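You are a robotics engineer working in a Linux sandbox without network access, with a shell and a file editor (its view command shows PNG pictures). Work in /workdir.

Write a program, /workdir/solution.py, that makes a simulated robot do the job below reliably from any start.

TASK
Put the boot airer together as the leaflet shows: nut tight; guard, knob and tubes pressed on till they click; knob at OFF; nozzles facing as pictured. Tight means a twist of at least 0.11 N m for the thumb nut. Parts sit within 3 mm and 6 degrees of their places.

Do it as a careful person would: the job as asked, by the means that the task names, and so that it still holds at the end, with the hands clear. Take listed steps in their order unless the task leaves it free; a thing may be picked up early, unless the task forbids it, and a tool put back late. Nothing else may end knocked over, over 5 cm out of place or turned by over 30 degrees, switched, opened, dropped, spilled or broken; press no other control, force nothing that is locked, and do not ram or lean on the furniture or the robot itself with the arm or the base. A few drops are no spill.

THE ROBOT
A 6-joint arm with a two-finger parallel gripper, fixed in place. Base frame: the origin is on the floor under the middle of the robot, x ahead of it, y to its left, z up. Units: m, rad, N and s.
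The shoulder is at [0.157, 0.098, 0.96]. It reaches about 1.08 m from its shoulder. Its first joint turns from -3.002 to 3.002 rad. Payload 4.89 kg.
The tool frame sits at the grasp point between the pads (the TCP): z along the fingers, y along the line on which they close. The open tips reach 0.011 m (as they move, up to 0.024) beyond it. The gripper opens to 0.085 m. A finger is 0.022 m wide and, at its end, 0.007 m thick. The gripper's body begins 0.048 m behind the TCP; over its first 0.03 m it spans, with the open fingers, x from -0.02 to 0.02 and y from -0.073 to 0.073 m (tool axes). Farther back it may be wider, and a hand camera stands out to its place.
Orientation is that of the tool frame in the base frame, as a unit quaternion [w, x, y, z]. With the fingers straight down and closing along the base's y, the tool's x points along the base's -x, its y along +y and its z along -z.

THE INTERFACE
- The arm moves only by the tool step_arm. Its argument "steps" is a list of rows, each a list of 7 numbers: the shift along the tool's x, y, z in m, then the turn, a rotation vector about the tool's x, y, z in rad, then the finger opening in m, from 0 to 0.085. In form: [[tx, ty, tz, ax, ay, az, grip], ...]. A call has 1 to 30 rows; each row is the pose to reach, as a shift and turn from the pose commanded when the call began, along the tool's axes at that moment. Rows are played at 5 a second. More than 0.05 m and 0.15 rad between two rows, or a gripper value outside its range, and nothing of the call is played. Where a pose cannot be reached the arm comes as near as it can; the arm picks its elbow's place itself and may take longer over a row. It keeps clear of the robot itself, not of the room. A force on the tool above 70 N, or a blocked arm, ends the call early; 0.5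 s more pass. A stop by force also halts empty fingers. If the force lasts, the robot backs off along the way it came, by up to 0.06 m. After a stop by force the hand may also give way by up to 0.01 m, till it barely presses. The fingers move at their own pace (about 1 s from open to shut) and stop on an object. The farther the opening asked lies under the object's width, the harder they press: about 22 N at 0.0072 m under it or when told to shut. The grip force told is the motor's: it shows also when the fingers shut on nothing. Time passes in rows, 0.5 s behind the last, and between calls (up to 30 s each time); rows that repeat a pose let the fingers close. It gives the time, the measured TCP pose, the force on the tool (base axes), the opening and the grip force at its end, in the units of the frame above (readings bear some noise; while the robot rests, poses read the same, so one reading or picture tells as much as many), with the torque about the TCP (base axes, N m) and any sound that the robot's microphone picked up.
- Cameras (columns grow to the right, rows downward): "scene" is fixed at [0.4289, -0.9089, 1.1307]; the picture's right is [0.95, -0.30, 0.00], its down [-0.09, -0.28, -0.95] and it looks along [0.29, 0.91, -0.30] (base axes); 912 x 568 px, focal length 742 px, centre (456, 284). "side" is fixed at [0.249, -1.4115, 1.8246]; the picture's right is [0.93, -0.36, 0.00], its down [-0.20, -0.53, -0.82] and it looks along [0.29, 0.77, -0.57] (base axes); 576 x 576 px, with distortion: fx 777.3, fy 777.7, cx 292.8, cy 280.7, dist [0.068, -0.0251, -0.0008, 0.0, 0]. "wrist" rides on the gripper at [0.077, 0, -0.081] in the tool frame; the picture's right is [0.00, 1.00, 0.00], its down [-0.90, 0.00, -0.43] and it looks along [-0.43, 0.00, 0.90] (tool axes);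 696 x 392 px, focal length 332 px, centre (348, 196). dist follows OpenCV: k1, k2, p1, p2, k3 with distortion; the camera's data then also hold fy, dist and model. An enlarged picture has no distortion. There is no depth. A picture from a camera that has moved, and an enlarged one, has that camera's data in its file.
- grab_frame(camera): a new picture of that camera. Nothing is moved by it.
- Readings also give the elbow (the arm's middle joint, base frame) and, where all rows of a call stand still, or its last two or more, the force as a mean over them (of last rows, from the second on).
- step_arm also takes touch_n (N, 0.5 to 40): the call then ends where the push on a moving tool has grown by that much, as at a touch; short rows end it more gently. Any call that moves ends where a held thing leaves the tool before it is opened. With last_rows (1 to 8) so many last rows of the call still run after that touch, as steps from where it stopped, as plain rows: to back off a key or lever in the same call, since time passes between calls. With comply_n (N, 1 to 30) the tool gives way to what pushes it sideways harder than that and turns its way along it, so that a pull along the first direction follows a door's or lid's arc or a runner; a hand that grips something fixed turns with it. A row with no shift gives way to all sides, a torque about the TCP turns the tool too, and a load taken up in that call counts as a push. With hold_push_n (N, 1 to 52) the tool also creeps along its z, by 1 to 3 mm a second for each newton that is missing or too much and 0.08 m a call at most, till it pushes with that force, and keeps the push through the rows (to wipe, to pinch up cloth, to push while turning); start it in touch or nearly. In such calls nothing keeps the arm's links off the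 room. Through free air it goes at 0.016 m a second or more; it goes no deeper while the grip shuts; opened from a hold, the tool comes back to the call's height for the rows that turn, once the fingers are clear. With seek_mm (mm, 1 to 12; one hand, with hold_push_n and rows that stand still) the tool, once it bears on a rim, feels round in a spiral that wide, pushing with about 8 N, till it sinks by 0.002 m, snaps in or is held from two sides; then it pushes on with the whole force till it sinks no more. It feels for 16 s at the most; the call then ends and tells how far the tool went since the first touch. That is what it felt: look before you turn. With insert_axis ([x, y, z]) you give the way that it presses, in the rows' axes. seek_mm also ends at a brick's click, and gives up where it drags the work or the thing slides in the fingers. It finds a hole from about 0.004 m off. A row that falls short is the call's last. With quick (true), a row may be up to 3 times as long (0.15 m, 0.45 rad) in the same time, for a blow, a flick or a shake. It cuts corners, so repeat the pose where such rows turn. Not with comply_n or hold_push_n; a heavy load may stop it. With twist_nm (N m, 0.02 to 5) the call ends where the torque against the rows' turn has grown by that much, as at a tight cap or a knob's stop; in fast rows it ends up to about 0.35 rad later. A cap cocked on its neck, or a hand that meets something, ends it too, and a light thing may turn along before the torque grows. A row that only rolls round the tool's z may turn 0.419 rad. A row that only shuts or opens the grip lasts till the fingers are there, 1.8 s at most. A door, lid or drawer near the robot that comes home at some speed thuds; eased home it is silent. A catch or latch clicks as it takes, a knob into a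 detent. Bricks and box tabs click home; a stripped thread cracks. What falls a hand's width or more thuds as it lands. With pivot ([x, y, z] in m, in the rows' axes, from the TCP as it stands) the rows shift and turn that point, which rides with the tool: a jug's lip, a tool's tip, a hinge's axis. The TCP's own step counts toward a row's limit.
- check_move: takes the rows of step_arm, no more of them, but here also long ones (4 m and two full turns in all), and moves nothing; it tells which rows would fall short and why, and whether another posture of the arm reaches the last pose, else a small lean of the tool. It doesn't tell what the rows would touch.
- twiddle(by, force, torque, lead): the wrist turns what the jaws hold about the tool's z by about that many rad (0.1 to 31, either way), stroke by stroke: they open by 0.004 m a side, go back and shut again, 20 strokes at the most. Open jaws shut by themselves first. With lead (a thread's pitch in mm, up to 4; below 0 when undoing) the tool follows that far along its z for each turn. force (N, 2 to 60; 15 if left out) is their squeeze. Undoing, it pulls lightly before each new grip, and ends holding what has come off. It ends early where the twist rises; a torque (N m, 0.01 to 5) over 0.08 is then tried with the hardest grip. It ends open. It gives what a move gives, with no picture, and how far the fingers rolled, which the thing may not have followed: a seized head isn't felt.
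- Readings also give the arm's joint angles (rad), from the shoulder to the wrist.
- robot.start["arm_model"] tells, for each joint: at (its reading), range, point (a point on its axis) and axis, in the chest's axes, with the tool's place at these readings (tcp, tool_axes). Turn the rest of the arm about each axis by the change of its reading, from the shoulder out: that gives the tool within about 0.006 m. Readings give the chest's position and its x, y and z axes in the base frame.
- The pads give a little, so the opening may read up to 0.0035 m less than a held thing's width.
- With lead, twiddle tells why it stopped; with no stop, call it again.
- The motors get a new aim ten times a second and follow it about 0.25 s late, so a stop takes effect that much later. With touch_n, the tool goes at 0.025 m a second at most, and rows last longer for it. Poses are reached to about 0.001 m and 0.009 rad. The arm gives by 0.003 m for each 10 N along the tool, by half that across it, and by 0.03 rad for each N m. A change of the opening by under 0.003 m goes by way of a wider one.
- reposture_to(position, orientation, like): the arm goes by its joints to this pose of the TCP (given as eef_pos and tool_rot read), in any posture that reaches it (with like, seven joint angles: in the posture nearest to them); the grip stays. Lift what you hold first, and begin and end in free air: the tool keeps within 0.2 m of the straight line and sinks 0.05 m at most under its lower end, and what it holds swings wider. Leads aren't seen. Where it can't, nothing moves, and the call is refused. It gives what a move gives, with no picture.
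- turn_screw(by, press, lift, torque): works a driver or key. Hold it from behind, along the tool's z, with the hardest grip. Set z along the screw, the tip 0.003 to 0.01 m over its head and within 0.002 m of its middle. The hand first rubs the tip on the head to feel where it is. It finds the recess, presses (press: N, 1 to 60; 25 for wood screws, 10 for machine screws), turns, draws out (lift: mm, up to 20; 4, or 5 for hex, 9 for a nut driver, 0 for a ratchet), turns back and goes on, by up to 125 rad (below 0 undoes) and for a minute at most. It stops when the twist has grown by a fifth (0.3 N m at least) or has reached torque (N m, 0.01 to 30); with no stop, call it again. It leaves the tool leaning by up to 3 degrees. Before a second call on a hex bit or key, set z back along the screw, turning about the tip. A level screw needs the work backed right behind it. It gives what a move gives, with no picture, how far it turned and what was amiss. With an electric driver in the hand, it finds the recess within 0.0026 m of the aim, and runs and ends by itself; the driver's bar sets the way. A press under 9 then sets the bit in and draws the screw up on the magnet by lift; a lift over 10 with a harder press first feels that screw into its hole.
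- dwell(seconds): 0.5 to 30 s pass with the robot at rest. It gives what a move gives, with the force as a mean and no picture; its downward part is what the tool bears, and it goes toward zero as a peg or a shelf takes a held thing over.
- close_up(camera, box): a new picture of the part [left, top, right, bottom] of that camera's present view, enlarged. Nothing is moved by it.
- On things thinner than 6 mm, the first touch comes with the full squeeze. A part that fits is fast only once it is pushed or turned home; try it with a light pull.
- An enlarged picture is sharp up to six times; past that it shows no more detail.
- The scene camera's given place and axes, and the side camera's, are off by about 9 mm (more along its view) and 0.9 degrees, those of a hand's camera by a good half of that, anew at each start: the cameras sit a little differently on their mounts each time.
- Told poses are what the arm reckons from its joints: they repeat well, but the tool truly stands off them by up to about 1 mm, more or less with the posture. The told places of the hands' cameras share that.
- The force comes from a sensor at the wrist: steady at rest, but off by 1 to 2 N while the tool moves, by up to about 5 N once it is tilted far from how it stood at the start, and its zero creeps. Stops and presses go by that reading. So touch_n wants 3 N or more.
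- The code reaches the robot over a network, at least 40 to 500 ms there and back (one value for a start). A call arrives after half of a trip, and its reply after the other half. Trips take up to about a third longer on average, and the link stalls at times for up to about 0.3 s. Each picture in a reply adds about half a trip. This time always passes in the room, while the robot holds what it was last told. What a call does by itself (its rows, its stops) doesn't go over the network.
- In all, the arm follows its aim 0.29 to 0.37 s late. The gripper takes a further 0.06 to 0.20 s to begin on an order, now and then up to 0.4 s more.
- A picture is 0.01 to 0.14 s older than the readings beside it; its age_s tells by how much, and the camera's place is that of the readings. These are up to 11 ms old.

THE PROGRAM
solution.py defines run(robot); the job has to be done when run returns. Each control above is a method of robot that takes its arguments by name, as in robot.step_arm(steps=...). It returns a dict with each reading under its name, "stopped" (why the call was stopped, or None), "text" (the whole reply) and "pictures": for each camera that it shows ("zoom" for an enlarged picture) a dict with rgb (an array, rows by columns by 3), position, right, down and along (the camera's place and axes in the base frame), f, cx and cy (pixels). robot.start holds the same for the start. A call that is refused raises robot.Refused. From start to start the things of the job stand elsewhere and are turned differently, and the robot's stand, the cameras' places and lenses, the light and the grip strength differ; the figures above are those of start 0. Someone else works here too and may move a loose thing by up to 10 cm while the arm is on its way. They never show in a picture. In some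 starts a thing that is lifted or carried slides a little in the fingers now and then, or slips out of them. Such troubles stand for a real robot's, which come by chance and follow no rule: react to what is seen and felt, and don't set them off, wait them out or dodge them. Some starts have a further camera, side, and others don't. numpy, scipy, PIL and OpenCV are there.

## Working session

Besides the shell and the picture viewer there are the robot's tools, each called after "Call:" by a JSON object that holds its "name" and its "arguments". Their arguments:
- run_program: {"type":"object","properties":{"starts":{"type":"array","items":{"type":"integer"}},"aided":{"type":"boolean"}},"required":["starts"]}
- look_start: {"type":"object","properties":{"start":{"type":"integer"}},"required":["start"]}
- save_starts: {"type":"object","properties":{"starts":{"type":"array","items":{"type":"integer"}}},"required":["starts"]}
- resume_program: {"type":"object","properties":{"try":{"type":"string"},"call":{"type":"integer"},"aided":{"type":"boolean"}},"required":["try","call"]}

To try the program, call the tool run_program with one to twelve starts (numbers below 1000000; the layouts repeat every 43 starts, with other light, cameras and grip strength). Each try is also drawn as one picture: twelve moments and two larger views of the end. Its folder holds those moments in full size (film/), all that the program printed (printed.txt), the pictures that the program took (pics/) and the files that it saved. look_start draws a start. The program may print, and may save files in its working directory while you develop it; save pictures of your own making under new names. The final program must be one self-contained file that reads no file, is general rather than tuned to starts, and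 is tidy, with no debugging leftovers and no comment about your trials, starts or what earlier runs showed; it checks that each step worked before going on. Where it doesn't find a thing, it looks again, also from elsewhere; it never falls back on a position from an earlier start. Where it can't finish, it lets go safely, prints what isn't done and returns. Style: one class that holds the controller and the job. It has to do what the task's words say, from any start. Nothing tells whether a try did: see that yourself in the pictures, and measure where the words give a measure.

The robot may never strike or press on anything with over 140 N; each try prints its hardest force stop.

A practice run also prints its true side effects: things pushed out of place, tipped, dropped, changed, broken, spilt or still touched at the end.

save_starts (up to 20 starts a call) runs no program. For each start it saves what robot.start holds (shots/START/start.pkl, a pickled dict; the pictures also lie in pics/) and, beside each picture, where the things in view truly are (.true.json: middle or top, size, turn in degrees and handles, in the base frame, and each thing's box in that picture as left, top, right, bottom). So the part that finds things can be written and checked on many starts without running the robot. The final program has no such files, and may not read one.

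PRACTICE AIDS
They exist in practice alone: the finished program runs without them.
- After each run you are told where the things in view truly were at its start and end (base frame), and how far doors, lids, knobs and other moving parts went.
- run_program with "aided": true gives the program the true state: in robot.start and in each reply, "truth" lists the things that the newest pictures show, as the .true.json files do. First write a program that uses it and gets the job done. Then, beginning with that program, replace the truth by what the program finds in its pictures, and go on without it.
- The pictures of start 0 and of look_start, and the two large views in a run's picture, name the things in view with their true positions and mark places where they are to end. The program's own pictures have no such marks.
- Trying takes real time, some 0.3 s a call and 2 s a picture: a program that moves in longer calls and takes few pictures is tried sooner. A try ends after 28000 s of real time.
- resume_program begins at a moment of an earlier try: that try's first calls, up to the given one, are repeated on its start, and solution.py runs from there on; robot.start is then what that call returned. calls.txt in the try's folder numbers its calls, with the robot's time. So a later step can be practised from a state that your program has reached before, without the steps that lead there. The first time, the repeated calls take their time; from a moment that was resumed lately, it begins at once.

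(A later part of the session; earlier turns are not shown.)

```bash
cd /workdir; cat dev/p2_see.py
```

```text
class Assembler:
    """The arm's controller and the assembly job."""

    # ------------------------------------------------------------------ pictures

    def as_view(self, picture, opening):
        told = shift(picture["position"])
        u, _, v = np.linalg.svd(np.array([picture[k] for k in ("right", "down", "along")]).T)
        told[:3, :3] = u @ v
        return Record(rgb=np.ascontiguousarray(picture["rgb"]), told=told, pose=told @ self.mount,
                      f=picture["f"], centre=np.array([picture["cx"], picture["cy"]]) - 0.5,
                      tool=told @ inv(self.camera), fingers=hand(round(opening / MM))[:8])

    @staticmethod
    def project(view, points):
        local = (points - view.pose[:3, 3]) @ view.pose[:3, :3]
        return local[..., :2] / np.maximum(local[..., 2:], 0.005) * view.f + view.centre

    @staticmethod
    def framed(view, pixels, border=2):
        (height, width), u, v = view.rgb.shape[:2], pixels[..., 0], pixels[..., 1]
        return (u > border) & (v > border) & (u < width - 1 - border) & (v < height - 1 - border)

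    @staticmethod
    def sample(image, pixels):
        return cv2.remap(image, np.asarray(pixels, np.float32), None, cv2.INTER_LINEAR,
                         borderMode=cv2.BORDER_REPLICATE)

    def likeness(self, rgb, colour):
        """How well each pixel matches a colour, from 0 to 1."""
        rgb = rgb.astype(np.float32) / self.cast + 8
        hue, vivid, light = cv2.split(cv2.cvtColor(rgb, cv2.COLOR_RGB2HSV))
        if colour in HUES:
            bounds, least = HUES[colour]
            match = np.interp(wrap(hue - 120, 360) + 120, bounds, (0, 1, 1, 0))
            match *= ramp(vivid, least, least + 0.1)
        else:
            match = np.interp(light / self.white, SHADES[colour], (0, 1, 1, 0)) * ramp(vivid, 0.28, 0.18)
            match *= ramp((rgb[..., 0] + rgb[..., 2]) / rgb[..., 1], 1.76, 1.88)
        return match.astype(np.float32)

    # ------------------------------------------------- heater base and calibration

    def dark_spots(self, view):
        """Round dark patches with white all about them: their pixels and radii."""
        grey = cv2.GaussianBlur(view.rgb, (0, 0), 0.7).min(2)
        white = np.percentile(grey, 97)
        spots = []
        for level in (0.62, 0.45):
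            contours, _ = cv2.findContours((grey < level * white).astype(np.uint8), cv2.RETR_LIST,
                                           cv2.CHAIN_APPROX_NONE)
            for contour in contours:
                area = -cv2.contourArea(contour, True)
                if not 25 < area < 12000:
                    continue
                centre, axes, _ = cv2.fitEllipse(contour)
                around = centre + (contour[:, 0] - centre) * 1.6
                if (min(axes) > 0.45 * max(axes) and area > 0.7 * axes[0] * axes[1]
                        and np.median(self.sample(grey, around[None])) > 0.62 * white
                        and all(norm(spot[:2] - centre) > 4 for spot in spots)):
                    spots.append(np.r_[centre, max(axes) / 2])
        return np.reshape(spots, (-1, 3))

    def spot_base(self, view):
        """The base's rough pose from the pattern of its motor disc and spigot holes, or None."""
        spots = self.dark_spots(view)
        eye = view.pose[:3, 3]
        rays = np.c_[(spots[:, :2] - view.centre) / view.f, np.ones(len(spots))] @ view.pose[:3, :3].T
        rays /= -rays[:, 2:]
        pattern = np.vstack([HOLES, np.array([*MOTOR, 58]) * MM])
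        radii = np.array([9, 9, 9, 9, 27]) * MM
        best, found = 3.0, None
        for i, j, a, b in product(range(len(spots)), range(len(spots)), range(4), range(4)):
            if i == j or a >= b:
                continue
            ratio = complex(*(rays[i] - rays[j])[:2]) / complex(*(HOLES[a] - HOLES[b])[:2])
            if not 0.2 < 1 / abs(ratio) < 0.8:
                continue
            pose = shift(eye + rays[i] / abs(ratio)) @ turn(Z * np.angle(ratio)) @ shift(-HOLES[a])
            points = apply(pose, pattern)
            miss = norm(self.project(view, points)[:, None] - spots[:, :2])
            size = view.f * radii / apply(inv(view.pose), points)[:, 2]
            alike = np.abs(np.log(spots[:, 2] / size[:, None])) < 0.4
            score = (ramp(miss, 8, 2) * alike).max(1).sum()
            if score > best:
                best, found = score, pose
        return found

    def hole_pixels(self, view, base):
        """The middles of the spigot holes that show cleanly: (hole number, pixel) pairs."""
        spots = self.dark_spots(view)
        grey = view.rgb.astype(np.float32).mean(2)
        offsets = np.arange(-2, 2.01, 0.25)
        found = []
        for number, hole in enumerate(HOLES if len(spots) else []):
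            middle = self.project(view, apply(base, hole))
            ring = self.project(view, apply(base, hole + circle(9, 0))) - middle
            spot = spots[np.argmin(norm(spots[:, :2] - middle))]
            if norm(spot[:2] - middle) > 3.5 * spot[2] or abs(np.log(spot[2] / norm(ring).max())) > 0.3:
                continue
            normal = unit((np.roll(ring, 1, 0) - np.roll(ring, -1, 0))[:, ::-1] * [1, -1])
            normal *= np.sign((normal * ring).sum())
            design, fit = np.c_[normal, np.ones(len(ring))], np.r_[spot[:2], 0]
            for _ in range(4):
                lines = (fit[:2] + ring)[:, None] + normal[:, None] * (offsets + fit[2])[:, None]
                rise = np.maximum(np.diff(self.sample(grey, lines)), 0) ** 2 + 1e-6
                edge = rise @ (offsets[1:] - 0.125) / rise.sum(1)
                step = np.linalg.lstsq(design, edge, rcond=None)[0]
                fit += step
            if np.std(edge - design @ step) < 0.25 and self.framed(view, fit[:2] + ring).all():
                found.append((number, fit[:2]))
        return found

    def solve_mount(self, views):
        """Fits the base's pose and the hand camera's true mounting together."""
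        seen = [(view, self.hole_pixels(view, self.base)) for view in views]
        seen = [(view, [n for n, _ in holes], np.array([p for _, p in holes]))
                for view, holes in seen if holes]
        if len(seen) < 5:
            return False

        def unpack(x):
            return shift(x[:3]) @ self.base @ turn(x[3:6]), shift(x[6:9]) @ turn(x[9:])

        def errors(x):
            base, mount = unpack(x)
            rows = [base[:2, 2] / 0.0015, x[6:9] / 0.008, x[9:] / 0.01]
            for view, numbers, pixels in seen:
                view.pose = view.told @ mount
                miss = self.project(view, apply(base, HOLES[numbers])) - pixels
                rows += [miss.mean(0) / 0.2, (miss - miss.mean(0)).ravel() / 0.08]
            return np.concatenate(rows)

        result = least_squares(errors, np.zeros(12), x_scale=MM)
        result = least_squares(errors, result.x, x_scale=MM, loss="soft_l1", f_scale=1.5)
        self.base, self.mount = unpack(result.x)
        for view in views:
            view.pose = view.told @ self.mount
        return np.median(np.abs(result.fun)) < 2

    def learn_cast(self, views):
        """Takes the camera's colour cast from the base's white deck."""
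        deck = apply(self.base, np.array(list(product((-5, 10, 25), range(-90, 91, 10), [DECK]))) * MM)
        colours = np.vstack([self.sample(v.rgb, self.project(v, deck)[None])[0] for v in views])
        colours = colours[(colours.min(1) > 90) & (colours.max(1) < 250)]
        if len(colours):
            self.cast = np.median(colours / colours.mean(1, keepdims=True), 0).astype(np.float32)
            self.white = float(np.median(colours))

    # ------------------------------------------------------- fitting parts to views

    def in_sight(self, view, points, hiders):
        eye = view.pose[:3, 3]
        cover = crossing(hiders + moved(view.tool, view.fingers), eye, points, MM).min(1)
        return ((1 - cover) * norm(points - eye) < 4 * MM) & self.framed(view, self.project(view, points))

    def contour(self, view, kind, pose, hiders):
        """A part's outline and marks where they show: points, picture normals and which are marks."""
        eye = view.pose[:3, 3]
        own = moved(pose, kind.bodies)
        spacing = kind.size / 16 * view.f / norm(pose[:3, 3] - eye)
        points, normals, owner = [], [], []
        for number, body in enumerate(own):
            pixels = self.project(view, body.points)
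            order = cv2.convexHull(pixels.astype(np.float32), returnPoints=False).ravel()
            order = np.r_[order, order[0]]
            loop, sides = body.points[order], np.diff(pixels[order], axis=0)
            length = np.r_[0, np.cumsum(norm(sides))]
            at = np.interp(np.arange(spacing / 2, length[-1], spacing)[:200], length, np.arange(len(loop)))
            side = at.astype(int)
            points.append(loop[side] + (loop[side + 1] - loop[side]) * (at - side)[:, None])
            normals.append(unit(sides[side, ::-1] * [1, -1]))
            owner += [number] * len(side)
        points, normals = np.vstack(points), np.vstack(normals)
        free = (np.isinf(crossing(own, eye, points)) | np.eye(len(own), dtype=bool)[owner]).all(1)

        spots = apply(pose, kind.marks[:, :3])
        bright, face = kind.marks[:, 3:6] @ pose[:3, :3].T, kind.marks[:, 6:] @ pose[:3, :3].T
        pixels = self.project(view, spots)
        across = unit((self.project(view, spots + np.cross(bright, face) * MM) - pixels)[:, ::-1] * [1, -1])
        across *= np.sign((across * (self.project(view, spots + bright * MM) - pixels)).sum(1))[:, None]
        facing = (unit(eye - spots) * face).sum(1) > 0.3
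        facing &= crossing(own, eye, spots, -0.5 * MM).min(1) > 1

        points = np.vstack([points[free], spots[facing]])
        normals = np.vstack([normals[free], across[facing]])
        marked = np.arange(len(points)) >= free.sum()
        shown = self.in_sight(view, points, hiders)
        return points[shown], normals[shown], marked[shown], shown.mean()

    def edge_offsets(self, view, kind, pixels, normals, marked, reach):
        """How far along each normal the picture's best matching edge lies, and how clear it is."""
        step = max(reach / 10, 0.45)
        offsets = np.arange(-14, 15) * step
        lines = pixels[:, None] + normals[:, None] * offsets[:, None]
        aside = (normals[:, ::-1] * [1, -1])[:, None] * max(1, step)
        rgb = np.mean([self.sample(view.rgb, lines + k * aside) for k in (-1, 0, 1)], 0, np.float32)
        like = cv2.blur(self.likeness(rgb, kind.colours[-1]), (3, 1))
        inner, outer = like[:, :-6], like[:, 6:]
        change = rgb[:, 4:-2] - rgb[:, 2:-4] + 0.5 * (rgb[:, 5:-1] - rgb[:, 1:-5])
        rise = change.mean(2)
        tint = norm(change - rise[..., None])
        slope = np.where(marked[:, None], np.maximum(rise, 0), np.hypot(rise, 1.5 * tint))
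        clear = slope / (slope + 0.09 * self.white)
        clear *= np.where(marked[:, None], 1, (0.1 + 0.9 * inner) * (1 - 0.7 * outer))
        best = np.argmax((clear * (1 - 0.4 * np.linspace(-1, 1, 23) ** 2))[:, 1:-1], 1) + 1
        near = np.abs(np.arange(23) - best[:, None]) <= 3
        weights = near * slope ** 3 + 1e-9
        return weights @ offsets[3:-3] / weights.sum(1), ramp(clear[np.arange(len(best)), best], 0.1, 0.4)

    def fit(self, kind, pose, views, hiders, reach=6, spread=(20, 20, 20, 30, 30, 30), axes=np.eye(4)):
        """Refines a part's pose by its edges. Gives the pose and the share of edges that agree.

        reach: how far to search (mm). spread: how far the pose may be off (mm, degrees) in the axes.
        """
        start, quality = pose, 0.0
        prior = np.kron(np.eye(2), axes[:3, :3].T) / (np.repeat([MM, DEG], 3) * spread)[:, None]
        for span in np.r_[reach, np.geomspace(reach, 1.2, 6), 1.2] * MM:
            middle = apply(pose, kind.middle)
            rows = [prior]
            sides = [prior @ np.r_[apply(start, kind.middle) - middle, rotvec(start @ inv(pose))]]
            agree = []
            for view in views:
                points, normals, marked, _ = self.contour(view, kind, pose, hiders)
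                if len(points) < 8:
                    continue
                pixels = self.project(view, points)
                scale = view.f / norm(middle - view.pose[:3, 3])
                miss, clear = self.edge_offsets(view, kind, pixels, normals, marked, span * scale)
                nudges = [np.tile(e, (len(points), 1)) for e in (X, Y, Z)]
                nudges += [np.cross(e, points - middle) for e in (X, Y, Z)]
                slopes = ((self.project(view, points + np.array(nudges) * MM) - pixels) * normals).sum(2)
                weights = clear / (1 + (miss / max(0.35 * span * scale, 1)) ** 2) ** 2
                weights = np.sqrt(weights) / np.hypot(0.9, 0.4 * MM * scale)
                rows.append(slopes.T / MM * weights[:, None])
                sides.append(miss * weights)
                agree += list(clear * ramp(np.abs(miss) / np.hypot(1.0, 0.6 * MM * scale), 1.5, 0.7))
            step = np.linalg.lstsq(np.vstack(rows), np.concatenate(sides), rcond=None)[0]
            if not kind.period:
                step[3:] -= pose[:3, 2] * (pose[:3, 2] @ step[3:])
            pose = shift(step[:3]) @ about(middle, step[3:]) @ pose
            quality = np.sum(agree) / max(len(agree), 25)
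        return pose, quality

    @staticmethod
    def facing(pose, views):
        """The views that show a part's top."""
        return [view for view in views if unit(view.pose[:3, 3] - pose[:3, 3]) @ pose[:3, 2] > 0.4]

    def contrasts(self, kind, pose, views, hiders):
        """For each clear view of a part's top, how much its light spots outshine its dark ones."""
        light, dark = (apply(pose, spots) for spots in TOPS[kind])
        for view in self.facing(pose, views):
            if self.in_sight(view, dark, hiders).mean() > 0.9:
                high, low = (self.sample(view.rgb, self.project(view, spots)).mean((1, 2)).max() + 5
                             for spots in (light, dark[None]))
                yield high / low

    def right_way_up(self, kind, pose, views, hiders):
        """A factor on a fit's quality: under 1 if the part's top and underside do not look as they should."""
        if kind not in TOPS:
            return 1.0
        votes = [ramp(value, 1.5, 2) for value in self.contrasts(kind, pose, views, hiders)]
        votes += [ramp(value, 2, 1.5) for value in self.contrasts(kind, flipped(kind, pose), views, hiders)]
        return 1 - (0.2 + 0.3 * abs(pose[2, 2])) * (1 - np.median(votes or [1]))

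    @staticmethod
    def in_the_way(bodies, views, point, radius):
        """Those of the bodies that may hide something near the point."""
        hit = np.min([crossing(bodies, view.pose[:3, 3], point[None], radius)[0] for view in views], 0)
        return [body for body, enter in zip(bodies, hit) if enter < 1.1]

    # ---------------------------------------------------------- finding the parts

    def colour_space(self, views, solids):
        """For each colour, the share of views in which each cell over the bench shows it."""
        shares = np.zeros((7, *GRID), np.float32)
        seen = np.full(GRID, 0.8, np.float32)
        cells = np.indices(GRID).reshape(3, GRID[0], -1).transpose(1, 2, 0) * CELL + CORNER
        cells = np.ascontiguousarray(cells, np.float32)
        for view in views:
            local = cv2.transform(cells, (inv(view.pose) @ self.board)[:3])
            pixels = local[..., :2] / np.maximum(local[..., 2:], 0.01) * view.f + np.float32(view.centre)
            height, width = view.rgb.shape[:2]
            rays = (np.indices((width // 4, height // 4)).T.reshape(-1, 2) * 4 + 1.5 - view.centre) / view.f
            depth = crossing(solids + moved(view.tool, view.fingers), view.pose[:3, 3],
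                             apply(view.pose, np.c_[rays, np.ones(len(rays))]), 2 * MM).min(1)
            depth = cv2.resize(np.minimum(depth, 9).reshape(height // 4, -1), (width, height),
                               interpolation=cv2.INTER_NEAREST)
            shown = self.framed(view, pixels) & (local[..., 2] < self.sample(depth, pixels))
            seen += shown.reshape(GRID)
            smooth = cv2.GaussianBlur(view.rgb, (0, 0), 0.7)
            for colour in range(7):
                like = cv2.blur(self.likeness(smooth, colour), (3, 3)) * ((depth == 9) | (colour != WHITE))
                shares[colour] += (self.sample(like, pixels) * shown).reshape(GRID)
        return shares / seen

    def guesses(self, kind, shares, ground, count):
        """The likeliest resting poses for a kind of part, by how well its shape fills its colour."""
        border = np.array([20, 20, 32])
        share = np.minimum(shares[kind.colours].sum(0), 1)
        space = np.pad(share, border[:, None])
        cells = np.argwhere(cv2.dilate(share.max(2), np.ones((9, 9)), iterations=len(kind.colours)) > 0.45)
        cells = cells[np.all((cells > 4) & (cells < np.array(GRID[:2]) - 5), axis=1)]
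        cells = np.c_[cells, ground[tuple(cells.T)]]
        strides = np.array(space.strides) // space.itemsize
        origins = (cells + border) @ strides

        def filling(probes):
            offsets = (probes[probes[:, 2] > 0] / CELL).round().astype(int) @ strides
            return space.ravel()[origins[:, None] + offsets].mean(1)

        found = []
        for number, rest in enumerate(kind.rests):
            span = (np.pi if kind.reversible else 2 * np.pi) if number else max(kind.period, DEG)
            yaws = np.arange(0, span, 12 * DEG)
            poses = [turn(Z * yaw) @ rest for yaw in yaws]
            scores = np.array([filling(apply(pose, kind.inside)) - 0.8 * filling(apply(pose, kind.outside))
                               for pose in poses])
            for _ in range((count + 1) * (3 if span > 2 else 1) + 1):
                if scores.max(initial=0) < 0.06:
                    break
                best, cell = np.unravel_index(scores.argmax(), scores.shape)
                found.append(self.board @ shift(cells[cell] * CELL + CORNER) @ poses[best])
                distance = norm((cells - cells[cell])[:, :2]) * CELL
                scores[np.ix_(np.abs(wrap(yaws - yaws[best], span)) < span / 7, distance < 0.02)] = 0
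                scores[:, distance < 0.035] *= 0.75
        return found

    def perches(self, kind):
        """Poses in which a part may have been left on or over one of its free spots."""
        step = STEP_OF[kind]
        nudges = [(0 * Z, 0 * Z), (Z * ((step.mouth - step.seat) / MM - 3), 0 * Z)] + HANGING * (kind is SEAL)
        return [nudged(kind, self.seat_pose(spot, (step.yaws or [0])[0], step.seat), *nudge)
                for nudge in nudges for spot in self.free_spots(step)]

    def aim_knob(self, pose, views):
        """Turns a knob's pose so that its x lies along the white pointer."""
        spokes = np.stack([circle(radius, 18.4, 72) for radius in range(4, 14)])
        glow = np.zeros(72)
        for view in self.facing(pose, views):
            pixels = self.project(view, apply(pose, spokes))
            glow += (self.sample(view.rgb, pixels).min(2) * self.framed(view, pixels)).sum(0)
        return pose @ turn(Z * np.argmax(glow + np.roll(glow, 1) + np.roll(glow, -1)) * 5 * DEG)

    def match(self, kind, guess, views, bodies):
        """Fits a rough guess to the views that show it best: the pose and its quality."""
        middle = apply(guess, kind.middle)
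        hiders = self.in_the_way(bodies, views, middle, kind.size)
        ranked = sorted([(self.contour(view, kind, guess, hiders)[3], view) for view in views
                         if self.framed(view, self.project(view, middle))],
                        key=lambda entry: -entry[0] / norm(entry[1].pose[:3, 3] - middle))
        views = [view for share, view in ranked[:5] if share > 0.35]
        if len(views) < 2 or max(share for share, _ in ranked) < 0.65:
            return guess, 0.0

        def slide(start):
            return self.fit(kind, start, views, hiders, 8, (20, 20, 1, 1.5, 1.5, 30))

        pose, quality = slide(guess)
        if kind is KNOB:
            pose = self.aim_knob(pose, views)
        elif kind.height > 0.055 and (kind.period or abs(pose[2, 2]) < 0.5) and 0.22 < quality < 0.7:
            turned = [slide(nudged(kind, pose, 0 * Z, Z * yaw)) for yaw in (-15, 15)]
            pose, quality = max([(pose, quality)] + turned, key=lambda entry: entry[1])
        if quality > 0.15:
            pose, quality = self.fit(kind, pose, views, hiders, 5)
        return pose, quality * self.right_way_up(kind, pose, views, hiders)

    def spot_board(self, views):
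        """The board's rough pose: where its shape covers the most green in the plane under the base."""
        cells = np.dstack([*np.mgrid[-0.6:0.6:0.01, -0.9:0.9:0.01, :1]]) + self.base[:3, 3]
        green = np.zeros(cells.shape[:2])
        for view in views:
            pixels = self.project(view, cells)
            like = self.likeness(self.sample(cv2.blur(view.rgb, (5, 5)), pixels), GREEN)
            green += (like - 0.3) * self.framed(view, pixels)
        cover = cv2.blur(np.clip(green, -0.3, 0.7), (91, 37), borderType=cv2.BORDER_CONSTANT)
        return shift(cells.reshape(-1, 3)[cover.argmax()] - MAT.points.mean(0))

    def find_board(self, views):
        """Measures the board by its outline, if that shows; its top is the plane that the base stands on."""
        pose = self.base @ planar(inv(self.base) @ self.spot_board(views))
        hiders = moved(self.base, HEATER[:1])
        for reach in (30, 6):
            pose, quality = self.fit(MAT, pose, views, hiders, reach, (50, 50, 0.01, 0.001, 0.001, 20))
        self.log("board", round(quality, 2), self.tell(pose, self.base))  #DEV
        self.board = self.base @ planar(inv(self.base) @ (pose if quality > 0.25 else self.board))

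    def find_leaflet(self, views):
        hiders = moved(self.base, HEATER[:1])
        for yaw, y in product((0, 8, -8), (0, -0.06, 0.06, -0.12, 0.12, -0.18, 0.18)):
            pose = self.board @ shift(0.162, y, -0.0045) @ turn(Z * yaw * DEG)
            for reach in (35, 12):
                pose, quality = self.fit(LEAFLET, pose, views, hiders, reach, (30, 30, 0.5, 0.1, 0.1, 10))
            if quality > 0.65:
                return pose
        return None

    def follow_base(self, views):
        """Measures the base anew; if it has been pushed, all that is fitted to it has gone along."""
        pose = self.base
        for reach in (20, 5):
            pose, quality = self.fit(CASING, pose, views, self.clutter(), reach, (20, 20, 0.1, 0.1, 0.1, 5))
        change = planar(inv(self.base) @ pose)
        self.log("base", round(quality, 2), self.tell(change, np.eye(4)))  #DEV
        if quality > 0.33 and norm(apply(change, HOLES) - HOLES).max() > MM:
            for part in self.parts:
                part.pose = self.base @ change @ inv(self.base) @ part.pose
            self.base = self.base @ change

    def find_parts(self, views):
        """Finds anew every part that is not yet fitted."""
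        if len(views) < 2:
            raise Setback("the camera could not be brought over the bench")
        self.parts = [part for part in self.parts if part.seat]
        if self.doubt:
            self.follow_base(views)
        fitted = [body for part in self.parts for body in moved(part.pose, part.kind.bodies)]
        shares = self.colour_space(views, moved(self.base, HEATER[:2]) + self.leaflet + fitted)
        floors = BOARD[:1] + SEAL_STANDS + moved(inv(self.board) @ self.base, HEATER[:1])
        columns = np.indices((*GRID[:2], 1)).reshape(3, -1).T * CELL + CORNER
        ground = np.maximum(1 - crossing(floors, Z * 20, columns).min(1), 0) * 20 / CELL
        ground = ground.round().astype(int).reshape(GRID[:2])
        for kind, count in STOCK:
            wanted = count - sum(part.kind is kind for part in self.parts)
            doubtful = []
            for guess in self.guesses(kind, shares, ground, wanted) + self.perches(kind) if wanted else []:
                if wanted and self.vacant(kind, guess):
                    pose, quality = self.match(kind, guess, views, self.obstacles())
                    if quality > 0.8:
                        self.q = quality  #DEV
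                        wanted -= self.admit(kind, pose)
                    elif quality > max(0.42 - 0.05 * self.doubt, 0.27):
                        errors = sum(part.kind is kind and norm(part.pose[:3, 3] - pose[:3, 3]) < 0.015
                                     for part in self.mistaken)
                        doubtful.append((pose, quality * 0.6 ** errors))
            for pose, _ in sorted(doubtful, key=lambda entry: -entry[1]):
                if wanted:
                    self.q = _  #DEV
                    wanted -= self.admit(kind, pose)

    def vacant(self, kind, pose):
        """Tells whether a part could be at a pose without being inside something known."""
        core = np.c_[apply(pose, (kind.inside + kind.middle) / 2), np.zeros(len(kind.inside))]
        perched = self.spot_under(Record(kind=kind, pose=pose))
        if perched and apply(inv(self.base) @ pose, kind.points)[:, 2].min() < STEP_OF[kind].seat - 7 * MM:
            return False
        others = [part for part in self.parts if not (part.seat and (perched or kind is COLLAR))]
        bodies = [body for part in others for body in moved(part.pose, part.kind.bodies)]
        middles = [apply(part.pose, part.kind.middle) for part in others if not part.seat]
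        return (gap(core, bodies + self.leaflet + moved(self.base, HEATER[:1])) > -3 * MM
                and all(norm(middle - apply(pose, kind.middle)) > 0.012 for middle in middles))

    def admit(self, kind, pose):
        if not self.vacant(kind, pose):
            return False
        before = self.reversed
        same = before and before.kind is kind and norm(apply(pose - before.pose, kind.middle)) < 0.03
        if same and pose[:3, 2] @ before.pose[:3, 2] < -0.7 or kind.reversible and pose[2, 2] < 0:
            pose = flipped(kind, pose)
        self.parts.append(Record(kind=kind, pose=self.settled(kind, pose, 9, 4), seat=None, shifted=False))
        self.reversed = self.parts[-1] if same else before
        self.parts[-1].quality = self.q; self.log('found', kind.name, round(self.q, 2), self.tell(pose, self.board))  #DEV
        return True

    def settled(self, kind, pose, tilt=4, sink=2.5):
        """Stands a part squarely on what is under it, if within tilt (degrees) and sink (mm) of that."""
        upright = about(apply(pose, kind.middle), swing(pose[:3, 2], self.board[:3, 2])) @ pose
        height = (inv(self.board) @ upright)[2, 3] / MM
        level = min((BENCH, 0, 8, DECK), key=lambda level: abs(level - height))
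        if angle(pose[:3, 2], Z) < tilt * DEG and abs(level - height) < sink:
            return shift(Z * (level - height) * MM) @ upright
        return pose
```

```bash
cd /workdir; ls runs/041_start566 runs/041_start566/pics | head -60; head -40 runs/041_start566/calls.txt | cut -c1-200; ls dev; cat dev/t_board.py
```

```text
runs/041_start566:
calls.txt
film
film.png
pics
printed.txt
solution.py

runs/041_start566/pics:
000_scene.json
000_scene.png
000_side.json
000_side.png
000_wrist.json
000_wrist.png
002_zoom.json
002_zoom.png
005_zoom.json
005_zoom.png
007_zoom.json
007_zoom.png
010_zoom.json
010_zoom.png
012_zoom.json
012_zoom.png
015_zoom.json
015_zoom.png
017_zoom.json
017_zoom.png
020_zoom.json
020_zoom.png
022_zoom.json
022_zoom.png
025_zoom.json
025_zoom.png
027_zoom.json
027_zoom.png
030_zoom.json
030_zoom.png
032_zoom.json
032_zoom.png
035_zoom.json
035_zoom.png
037_zoom.json
037_zoom.png
040_zoom.json
040_zoom.png
044_zoom.json
044_zoom.png
046_zoom.json
046_zoom.png
054_zoom.json
054_zoom.png
056_zoom.json
056_zoom.png
064_zoom.json
064_zoom.png
067_zoom.json
067_zoom.png
069_zoom.json
1 2.0 s step_arm
2 2.2 s close_up
3 6.4 s step_arm
4 6.6 s close_up
5 9.6 s step_arm
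6 9.8 s close_up
7 13.8 s step_arm
8 14.0 s close_up
9 18.1 s step_arm
10 18.3 s close_up
11 21.3 s step_arm
12 21.5 s close_up
13 25.6 s step_arm
14 25.9 s close_up
15 28.7 s step_arm
16 28.9 s close_up
17 31.7 s step_arm
18 31.9 s close_up
19 34.8 s step_arm
20 35.0 s close_up
21 37.4 s step_arm
22 37.6 s close_up
23 40.4 s step_arm
24 40.5 s close_up
25 43.6 s step_arm
26 43.8 s close_up
27 46.6 s step_arm
28 46.8 s close_up
29 49.6 s step_arm
30 49.8 s close_up
31 52.5 s step_arm
32 53.0 s close_up
33 89.3 s step_arm
34 91.1 s step_arm
35 91.3 s close_up
36 93.3 s step_arm
37 93.5 s close_up
38 95.0 s step_arm
39 97.3 s step_arm
40 98.9 s step_arm
build.sh
cock.py
crop.py
e1.py
ed.py
fake.py
hook_drop.py
hook_flip.py
hook_mix.py
hook_off.py
hook_phase.py
io_.py
lg.sh
lib0.py
miss.py
mkworlds.py
mont.py
off.py
p1_geo.py
p2_see.py
p3_move.py
p4_job.py
phase.py
phase2.py
qual.py
resume.json
rows.sh
seals.py
shape.py
shots.py
solution_v9_final.py
t_base.py
t_board.py
t_contrast.py
t_far.py
t_find.py
t_job.py
t_over.py
t_plan.py
t_refit.py
t_rest.py
t_surveys.py
t_top.py
t_turn.py
tries.py
v1
v2
v3
v4
v5
v6
v6b
v7
v8
v9
worlds.pkl
worlds2.pkl
x_go.py
x_head.py
xbuild.sh
exec(open('/workdir/dev/off.py').read())
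rng=np.random.default_rng(0)
for d in sorted(glob.glob('/workdir/runs/'+sys.argv[1])):
    run=d.split('/')[-1]; fs=sorted(glob.glob(d+'/pics/*zoom.png'),key=lambda f:int(f.split('/')[-1].split('_')[0]))
    a=blank(); V=[a.as_view(load(f),.085) for f in fs[:16]]; out=[]; a.log=lambda *x:out.append(f'{x[1]} {x[2]}')
    t=time.time(); a.base=a.spot_base(V[0]); ok=a.solve_mount(V[:6]); a.learn_cast(V[:6]); t=time.time()
    a.board=a.base; a.find_board(V[:6]); t=time.time()-t
    a.solve_mount(V); a.find_board(V)
    print(run,ok,*out,f'{t:.1f}s',flush=True)
```

```bash
cd /workdir; cat dev/off.py; cat dev/t_find.py; cat dev/rows.sh; sed -n 1,330p dev/p1_geo.py | grep -nE "SHADES|GUARD|TOPS|STOCK|HUES|GREY" 
```

```text
import sys,os,pickle; sys.path.insert(0,'/workdir/dev')
from io_ import *
_src=''.join(open(f).read() for f in sorted(glob.glob('/workdir/dev/p[0-9]_*.py')))
open('/tmp/_sol.py','w').write(_src); exec(compile(_src,'/tmp/_sol.py','exec'))
np.set_printoptions(precision=4, suppress=True, linewidth=170)
KINDS={k.name:k for k in (FAN,NUT,GUARD,FILTER,KNOB,SEAL,SHORT,LONG,COLLAR,BOOT,MITTEN)}
def blank():
    a=Assembler.__new__(Assembler); a.mount=np.eye(4); a.camera=CAMERA; a.cast=np.ones(3,np.float32); a.parts=[]; a.mistaken=[]; a.reversed=None; a.log=lambda *x:None; a.load=None; return a
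def setup(runs):
    a=blank(); V=[a.as_view(p,0.085) for r in runs for p in pics(r)]
    bs=[a.spot_base(v) for v in V]; print('spot',''.join('x' if b is not None else '.' for b in bs))
    a.base=[b for b in bs if b is not None][0]; ok=a.solve_mount(V); a.learn_cast(V); a.board=a.base.copy()
    print(ok,a.base[:3,3],rotvec(a.base),a.mount[:3,3],rotvec(a.mount),a.cast)
    return a,V
def ortho(a,V,z,res=0.001,xr=(-0.32,0.5),yr=(-0.65,0.65)):
    x=np.arange(*xr,res);y=np.arange(*yr,res); P=apply(a.base,np.stack([*np.meshgrid(x,y,indexing='ij'),np.full((len(x),len(y)),z)],-1))
    out=[]
    for v in V:
        q=a.project(v,P); m=1-cv2.dilate(a.outline_mask(v,v.fingers,v.tool),np.ones((5,5),np.uint8))
        ok=a.framed(v,q)&(a.sample(m,q)>0); im=a.sample(v.rgb,q).astype(np.float32); im[~ok]=np.nan; out.append(im)
    return np.nan_to_num(np.nanmean(out,0)).astype(np.uint8)
def save(f,im): cv2.imwrite(f,np.ascontiguousarray(im[:,:,::-1]))
import io,contextlib,time
STARTS=[0,1,2,3,4,6,7,12,13,17,18,19]
def quiet(s,run='011'):
    with contextlib.redirect_stdout(io.StringIO()): return setup([f'{run}_start{s}'])
def draw(a,v,k,P,hiders=[],im=None,sc=1,col=(0,255,0)):
    if im is None: im=cv2.resize(v.rgb,None,fx=sc,fy=sc,interpolation=cv2.INTER_CUBIC)
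    p,n,m,_=a.contour(v,k,P,hiders)
    for q,mm in zip((a.project(v,p)+.5)*sc-.5,m): cv2.circle(im,tuple((q*16).round().astype(int)),20,(255,0,255) if mm else col,-1,cv2.LINE_AA,4)
    return im
def desc(a,k,P):
    L=inv(a.base)@P; return f"{(apply(L,k.middle)*1000).round(1)} tilt {angle(L[:3,2],Z)/DEG:.1f} yaw {np.arctan2(L[1,0],L[0,0])/DEG:.1f}"
def world(s,run='011'):
    a,V=quiet(s,run); a.load=None; L=a.find_leaflet(V[6:11]); a.L=L
    a.leaflet=moved(L,LEAFLET_STAND) if L is not None else moved(a.board,LEAFLET_ZONE)
    a.find_parts(V[:16]); return a,V
def compare(a,T):
    off=a.base[:3,3]-[t for t in T if t['name']=='heater base'][0]['centre']+[0,0,.043]; out=[]
    for p in a.parts:
        c=apply(p.pose,(p.kind.points.min(0)+p.kind.points.max(0))/2); tt=[t for t in T if t['name']==p.kind.name]; tilt=angle(p.pose[:3,2],Z)/DEG
        t=min(tt,key=lambda t:norm(c-off-t['centre'])) if tt else None
        if t and 'tube' not in p.kind.name:
            e=norm(c-off-t['centre'])*1000; de=tilt-t.get('tilt',tilt)
            if e>2 or abs(de)>5 or p.quality<.7: out.append(f'{p.kind.name} q{p.quality:.2f} e{e:.1f} dt{de:.0f}')
        elif tilt>5 or p.quality<.75: out.append(f'{p.kind.name} q{p.quality:.2f} t{tilt:.0f}')
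    return out
exec(open('/workdir/dev/off.py').read())
for s in STARTS[int(sys.argv[1])::2]:
    t=time.time(); a,V=world(s); print(s,len(a.parts),'leaflet' if a.L is None else '',f'{time.time()-t:.0f}s',compare(a,truth(s)),[k.name for k,n in STOCK if sum(p.kind is k for p in a.parts)<n],flush=True)
    pickle.dump((a.base,a.L,[(p.kind.name,p.pose) for p in a.parts]),open(f'/tmp/w{s}.pkl','wb'))
#!/bin/bash
# rows.sh cols "run n n n" "run n n n" ... -> /tmp/m.png
c=$1; shift; i=0; rm -f /tmp/row_*.png
for a in "$@"; do set -- $a; r=$1; shift; python3 /workdir/dev/shots.py $r $c "$@"; cp /tmp/m.png /tmp/row_$i.png; i=$((i+1)); done
python3 -c "
from PIL import Image
import numpy as np,glob
Image.fromarray(np.vstack([np.array(Image.open(f)) for f in sorted(glob.glob('/tmp/row_*.png'))])).save('/tmp/m.png')"
199:RED, BLUE, ORANGE, BRASS, GREY, BLACK, WHITE, GREEN = range(8)
200:HUES = {RED: ((-25, -15, 11, 16), 0.3), BLUE: ((185, 200, 240, 255), 0.22),
203:SHADES = {GREY: (-1, 0, 0.7, 0.85), BLACK: (-1, 0, 0.36, 0.48), WHITE: (0.55, 0.7, 9, 10)}
242:    return kind(name, [GREY], [drum((15.4, 0), (16, 0.6), (16, length - 0.6), (15.4, length))],
258:GUARD = kind("fan guard", [GREY], [drum((30, 0), (30, 50))],
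286:TOPS = {GUARD: (circle(2.5, 43, 8)[None], circle(20, 43, 50)),
290:STOCK = [(GUARD, 1), (LONG, 2), (SHORT, 2), (BOOT, 2), (MITTEN, 2), (COLLAR, 2), (FILTER, 1),
```

```bash
cd /workdir; ls runs/041_start42/pics | grep png | tr '\n' ' '; echo; awk '$2>690 && $2<1030' runs/041_start42/calls.txt | tr '\n' ';'
```

```text
000_scene.png 000_side.png 000_wrist.png 002_zoom.png 005_zoom.png 007_zoom.png 010_zoom.png 012_zoom.png 015_zoom.png 018_zoom.png 020_zoom.png 023_zoom.png 025_zoom.png 028_zoom.png 030_zoom.png 033_zoom.png 035_zoom.png 038_zoom.png 040_zoom.png 044_zoom.png 047_zoom.png 055_zoom.png 062_zoom.png 065_zoom.png 067_zoom.png 075_zoom.png 083_zoom.png 094_zoom.png 096_zoom.png 098_zoom.png 105_zoom.png 111_zoom.png 114_zoom.png 116_zoom.png 125_zoom.png 127_zoom.png 129_zoom.png 131_zoom.png 133_zoom.png 135_zoom.png 138_zoom.png 140_zoom.png 142_zoom.png 144_zoom.png 147_zoom.png 149_zoom.png 155_zoom.png 162_zoom.png 164_zoom.png 166_zoom.png 172_zoom.png 178_zoom.png 183_zoom.png 188_zoom.png 196_zoom.png 199_zoom.png 201_zoom.png 207_zoom.png 213_zoom.png 214_zoom.png 217_zoom.png 219_zoom.png 225_zoom.png 231_zoom.png 232_zoom.png 235_zoom.png 237_zoom.png 243_zoom.png 249_zoom.png 250_zoom.png 253_zoom.png 255_zoom.png 265_zoom.png 267_zoom.png 274_zoom.png 280_zoom.png 281_zoom.png 283_zoom.png 285_zoom.png 295_zoom.png 297_zoom.png 299_zoom.png 305_zoom.png 312_zoom.png 314_zoom.png 316_zoom.png 324_zoom.png 326_zoom.png 328_zoom.png 330_zoom.png 333_zoom.png 335_zoom.png 337_zoom.png 339_zoom.png 341_zoom.png 343_zoom.png 347_zoom.png 350_zoom.png 352_zoom.png 354_zoom.png 356_zoom.png 358_zoom.png 360_zoom.png 362_zoom.png 364_zoom.png 366_zoom.png 368_zoom.png 372_zoom.png 375_zoom.png 377_zoom.png 379_zoom.png 381_zoom.png 383_zoom.png 385_zoom.png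 387_zoom.png 389_zoom.png 391_zoom.png 394_zoom.png 397_zoom.png 400_zoom.png 402_zoom.png 404_zoom.png 406_zoom.png 409_zoom.png 411_zoom.png 413_zoom.png 415_zoom.png 417_zoom.png 419_zoom.png 422_zoom.png 426_zoom.png 428_zoom.png 430_zoom.png 432_zoom.png 434_zoom.png 436_zoom.png 438_zoom.png 440_zoom.png 442_zoom.png 444_zoom.png 446_zoom.png 448_zoom.png 451_zoom.png 453_zoom.png 455_zoom.png 457_zoom.png 459_zoom.png 461_zoom.png 463_zoom.png 465_zoom.png 467_zoom.png 469_zoom.png 471_zoom.png 473_zoom.png 475_zoom.png 478_zoom.png 480_zoom.png 482_zoom.png 484_zoom.png 486_zoom.png 488_zoom.png 490_zoom.png 492_zoom.png 494_zoom.png 496_zoom.png 498_zoom.png 500_zoom.png 502_zoom.png 504_zoom.png 507_zoom.png 510_zoom.png 513_zoom.png 515_zoom.png 517_zoom.png 519_zoom.png 521_zoom.png 523_zoom.png 525_zoom.png 527_zoom.png 529_zoom.png 532_zoom.png 535_zoom.png 538_zoom.png 540_zoom.png 542_zoom.png 544_zoom.png 546_zoom.png 548_zoom.png 550_zoom.png 552_zoom.png 554_zoom.png 556_zoom.png 560_zoom.png 562_zoom.png 565_zoom.png 567_zoom.png 569_zoom.png 571_zoom.png 573_zoom.png 575_zoom.png 577_zoom.png 579_zoom.png 581_zoom.png 583_zoom.png 587_zoom.png 590_zoom.png 593_zoom.png 595_zoom.png 597_zoom.png 599_zoom.png 601_zoom.png 603_zoom.png 605_zoom.png 607_zoom.png 609_zoom.png 611_zoom.png 615_zoom.png 618_zoom.png 620_zoom.png 622_zoom.png 624_zoom.png 626_zoom.png 628_zoom.png 630_zoom.png 632_zoom.png 634_zoom.png 636_zoom.png 638_zoom.png 640_zoom.png 642_zoom.png 644_zoom.png 646_zoom.png 648_zoom.png 651_zoom.png 653_zoom.png 655_zoom.png 657_zoom.png 666_zoom.png 668_zoom.png 671_zoom.png 673_zoom.png 675_zoom.png 677_zoom.png 679_zoom.png 681_zoom.png 683_zoom.png 685_zoom.png 688_zoom.png 691_zoom.png 693_zoom.png 695_zoom.png 697_zoom.png 699_zoom.png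 701_zoom.png 703_zoom.png 705_zoom.png 707_zoom.png 709_zoom.png 
252 690.5 s step_arm;253 691.9 s step_arm;254 694.9 s step_arm;255 696.2 s step_arm;256 698.0 s step_arm;257 701.2 s step_arm;258 702.6 s step_arm;259 704.0 s step_arm;260 704.4 s close_up;261 708.6 s step_arm;262 709.0 s close_up;263 711.2 s step_arm;264 711.5 s close_up;265 713.3 s step_arm;266 715.9 s step_arm;267 718.5 s step_arm;268 721.0 s step_arm;269 725.7 s step_arm;270 726.1 s close_up;271 727.9 s step_arm;272 729.5 s step_arm;273 732.2 s step_arm;274 734.4 s step_arm;275 736.2 s step_arm;276 736.6 s close_up;277 740.3 s step_arm;278 740.7 s close_up;279 742.8 s step_arm;280 743.2 s close_up;281 745.0 s step_arm;282 747.6 s step_arm;283 749.5 s step_arm;284 752.1 s step_arm;285 754.6 s step_arm;286 756.0 s step_arm;287 757.8 s step_arm;288 758.2 s close_up;289 761.3 s step_arm;290 761.7 s close_up;291 764.7 s step_arm;292 765.1 s close_up;293 768.2 s step_arm;294 768.5 s close_up;295 771.4 s step_arm;296 771.8 s close_up;297 774.7 s step_arm;298 775.0 s close_up;299 778.1 s step_arm;300 778.5 s close_up;301 781.6 s step_arm;302 782.0 s close_up;303 785.0 s step_arm;304 785.5 s close_up;305 788.5 s step_arm;306 788.9 s close_up;307 809.3 s step_arm;308 812.1 s step_arm;309 812.5 s close_up;310 819.2 s step_arm;311 822.2 s step_arm;312 822.6 s close_up;313 825.7 s step_arm;314 826.0 s close_up;315 829.1 s step_arm;316 829.5 s close_up;317 832.5 s step_arm;318 832.9 s close_up;319 835.8 s step_arm;320 836.2 s close_up;321 839.0 s step_arm;322 839.4 s close_up;323 842.5 s step_arm;324 842.8 s close_up;325 845.9 s step_arm;326 846.3 s close_up;327 849.4 s step_arm;328 849.7 s close_up;329 852.8 s step_arm;330 853.2 s close_up;331 875.5 s step_arm;332 878.3 s step_arm;333 878.7 s close_up;334 889.7 s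 step_arm;335 893.9 s step_arm;336 894.3 s close_up;337 897.3 s step_arm;338 897.7 s close_up;339 900.8 s step_arm;340 901.1 s close_up;341 904.2 s step_arm;342 904.6 s close_up;343 907.6 s step_arm;344 908.0 s close_up;345 911.1 s step_arm;346 911.5 s close_up;347 914.5 s step_arm;348 914.9 s close_up;349 917.9 s step_arm;350 918.3 s close_up;351 921.4 s step_arm;352 921.8 s close_up;353 924.8 s step_arm;354 925.2 s close_up;355 946.0 s step_arm;356 948.4 s step_arm;357 948.8 s close_up;358 955.9 s step_arm;359 958.1 s step_arm;360 958.5 s close_up;361 961.6 s step_arm;362 962.0 s close_up;363 965.0 s step_arm;364 965.4 s close_up;365 968.5 s step_arm;366 968.8 s close_up;367 971.7 s step_arm;368 972.1 s close_up;369 974.9 s step_arm;370 975.3 s close_up;371 978.3 s step_arm;372 978.7 s close_up;373 981.8 s step_arm;374 982.2 s close_up;375 985.2 s step_arm;376 985.6 s close_up;377 988.6 s step_arm;378 989.0 s close_up;379 1010.4 s step_arm;380 1013.2 s step_arm;381 1013.5 s close_up;382 1020.1 s step_arm;383 1023.3 s step_arm;384 1023.6 s close_up;385 1026.7 s step_arm;386 1027.1 s close_up;
```

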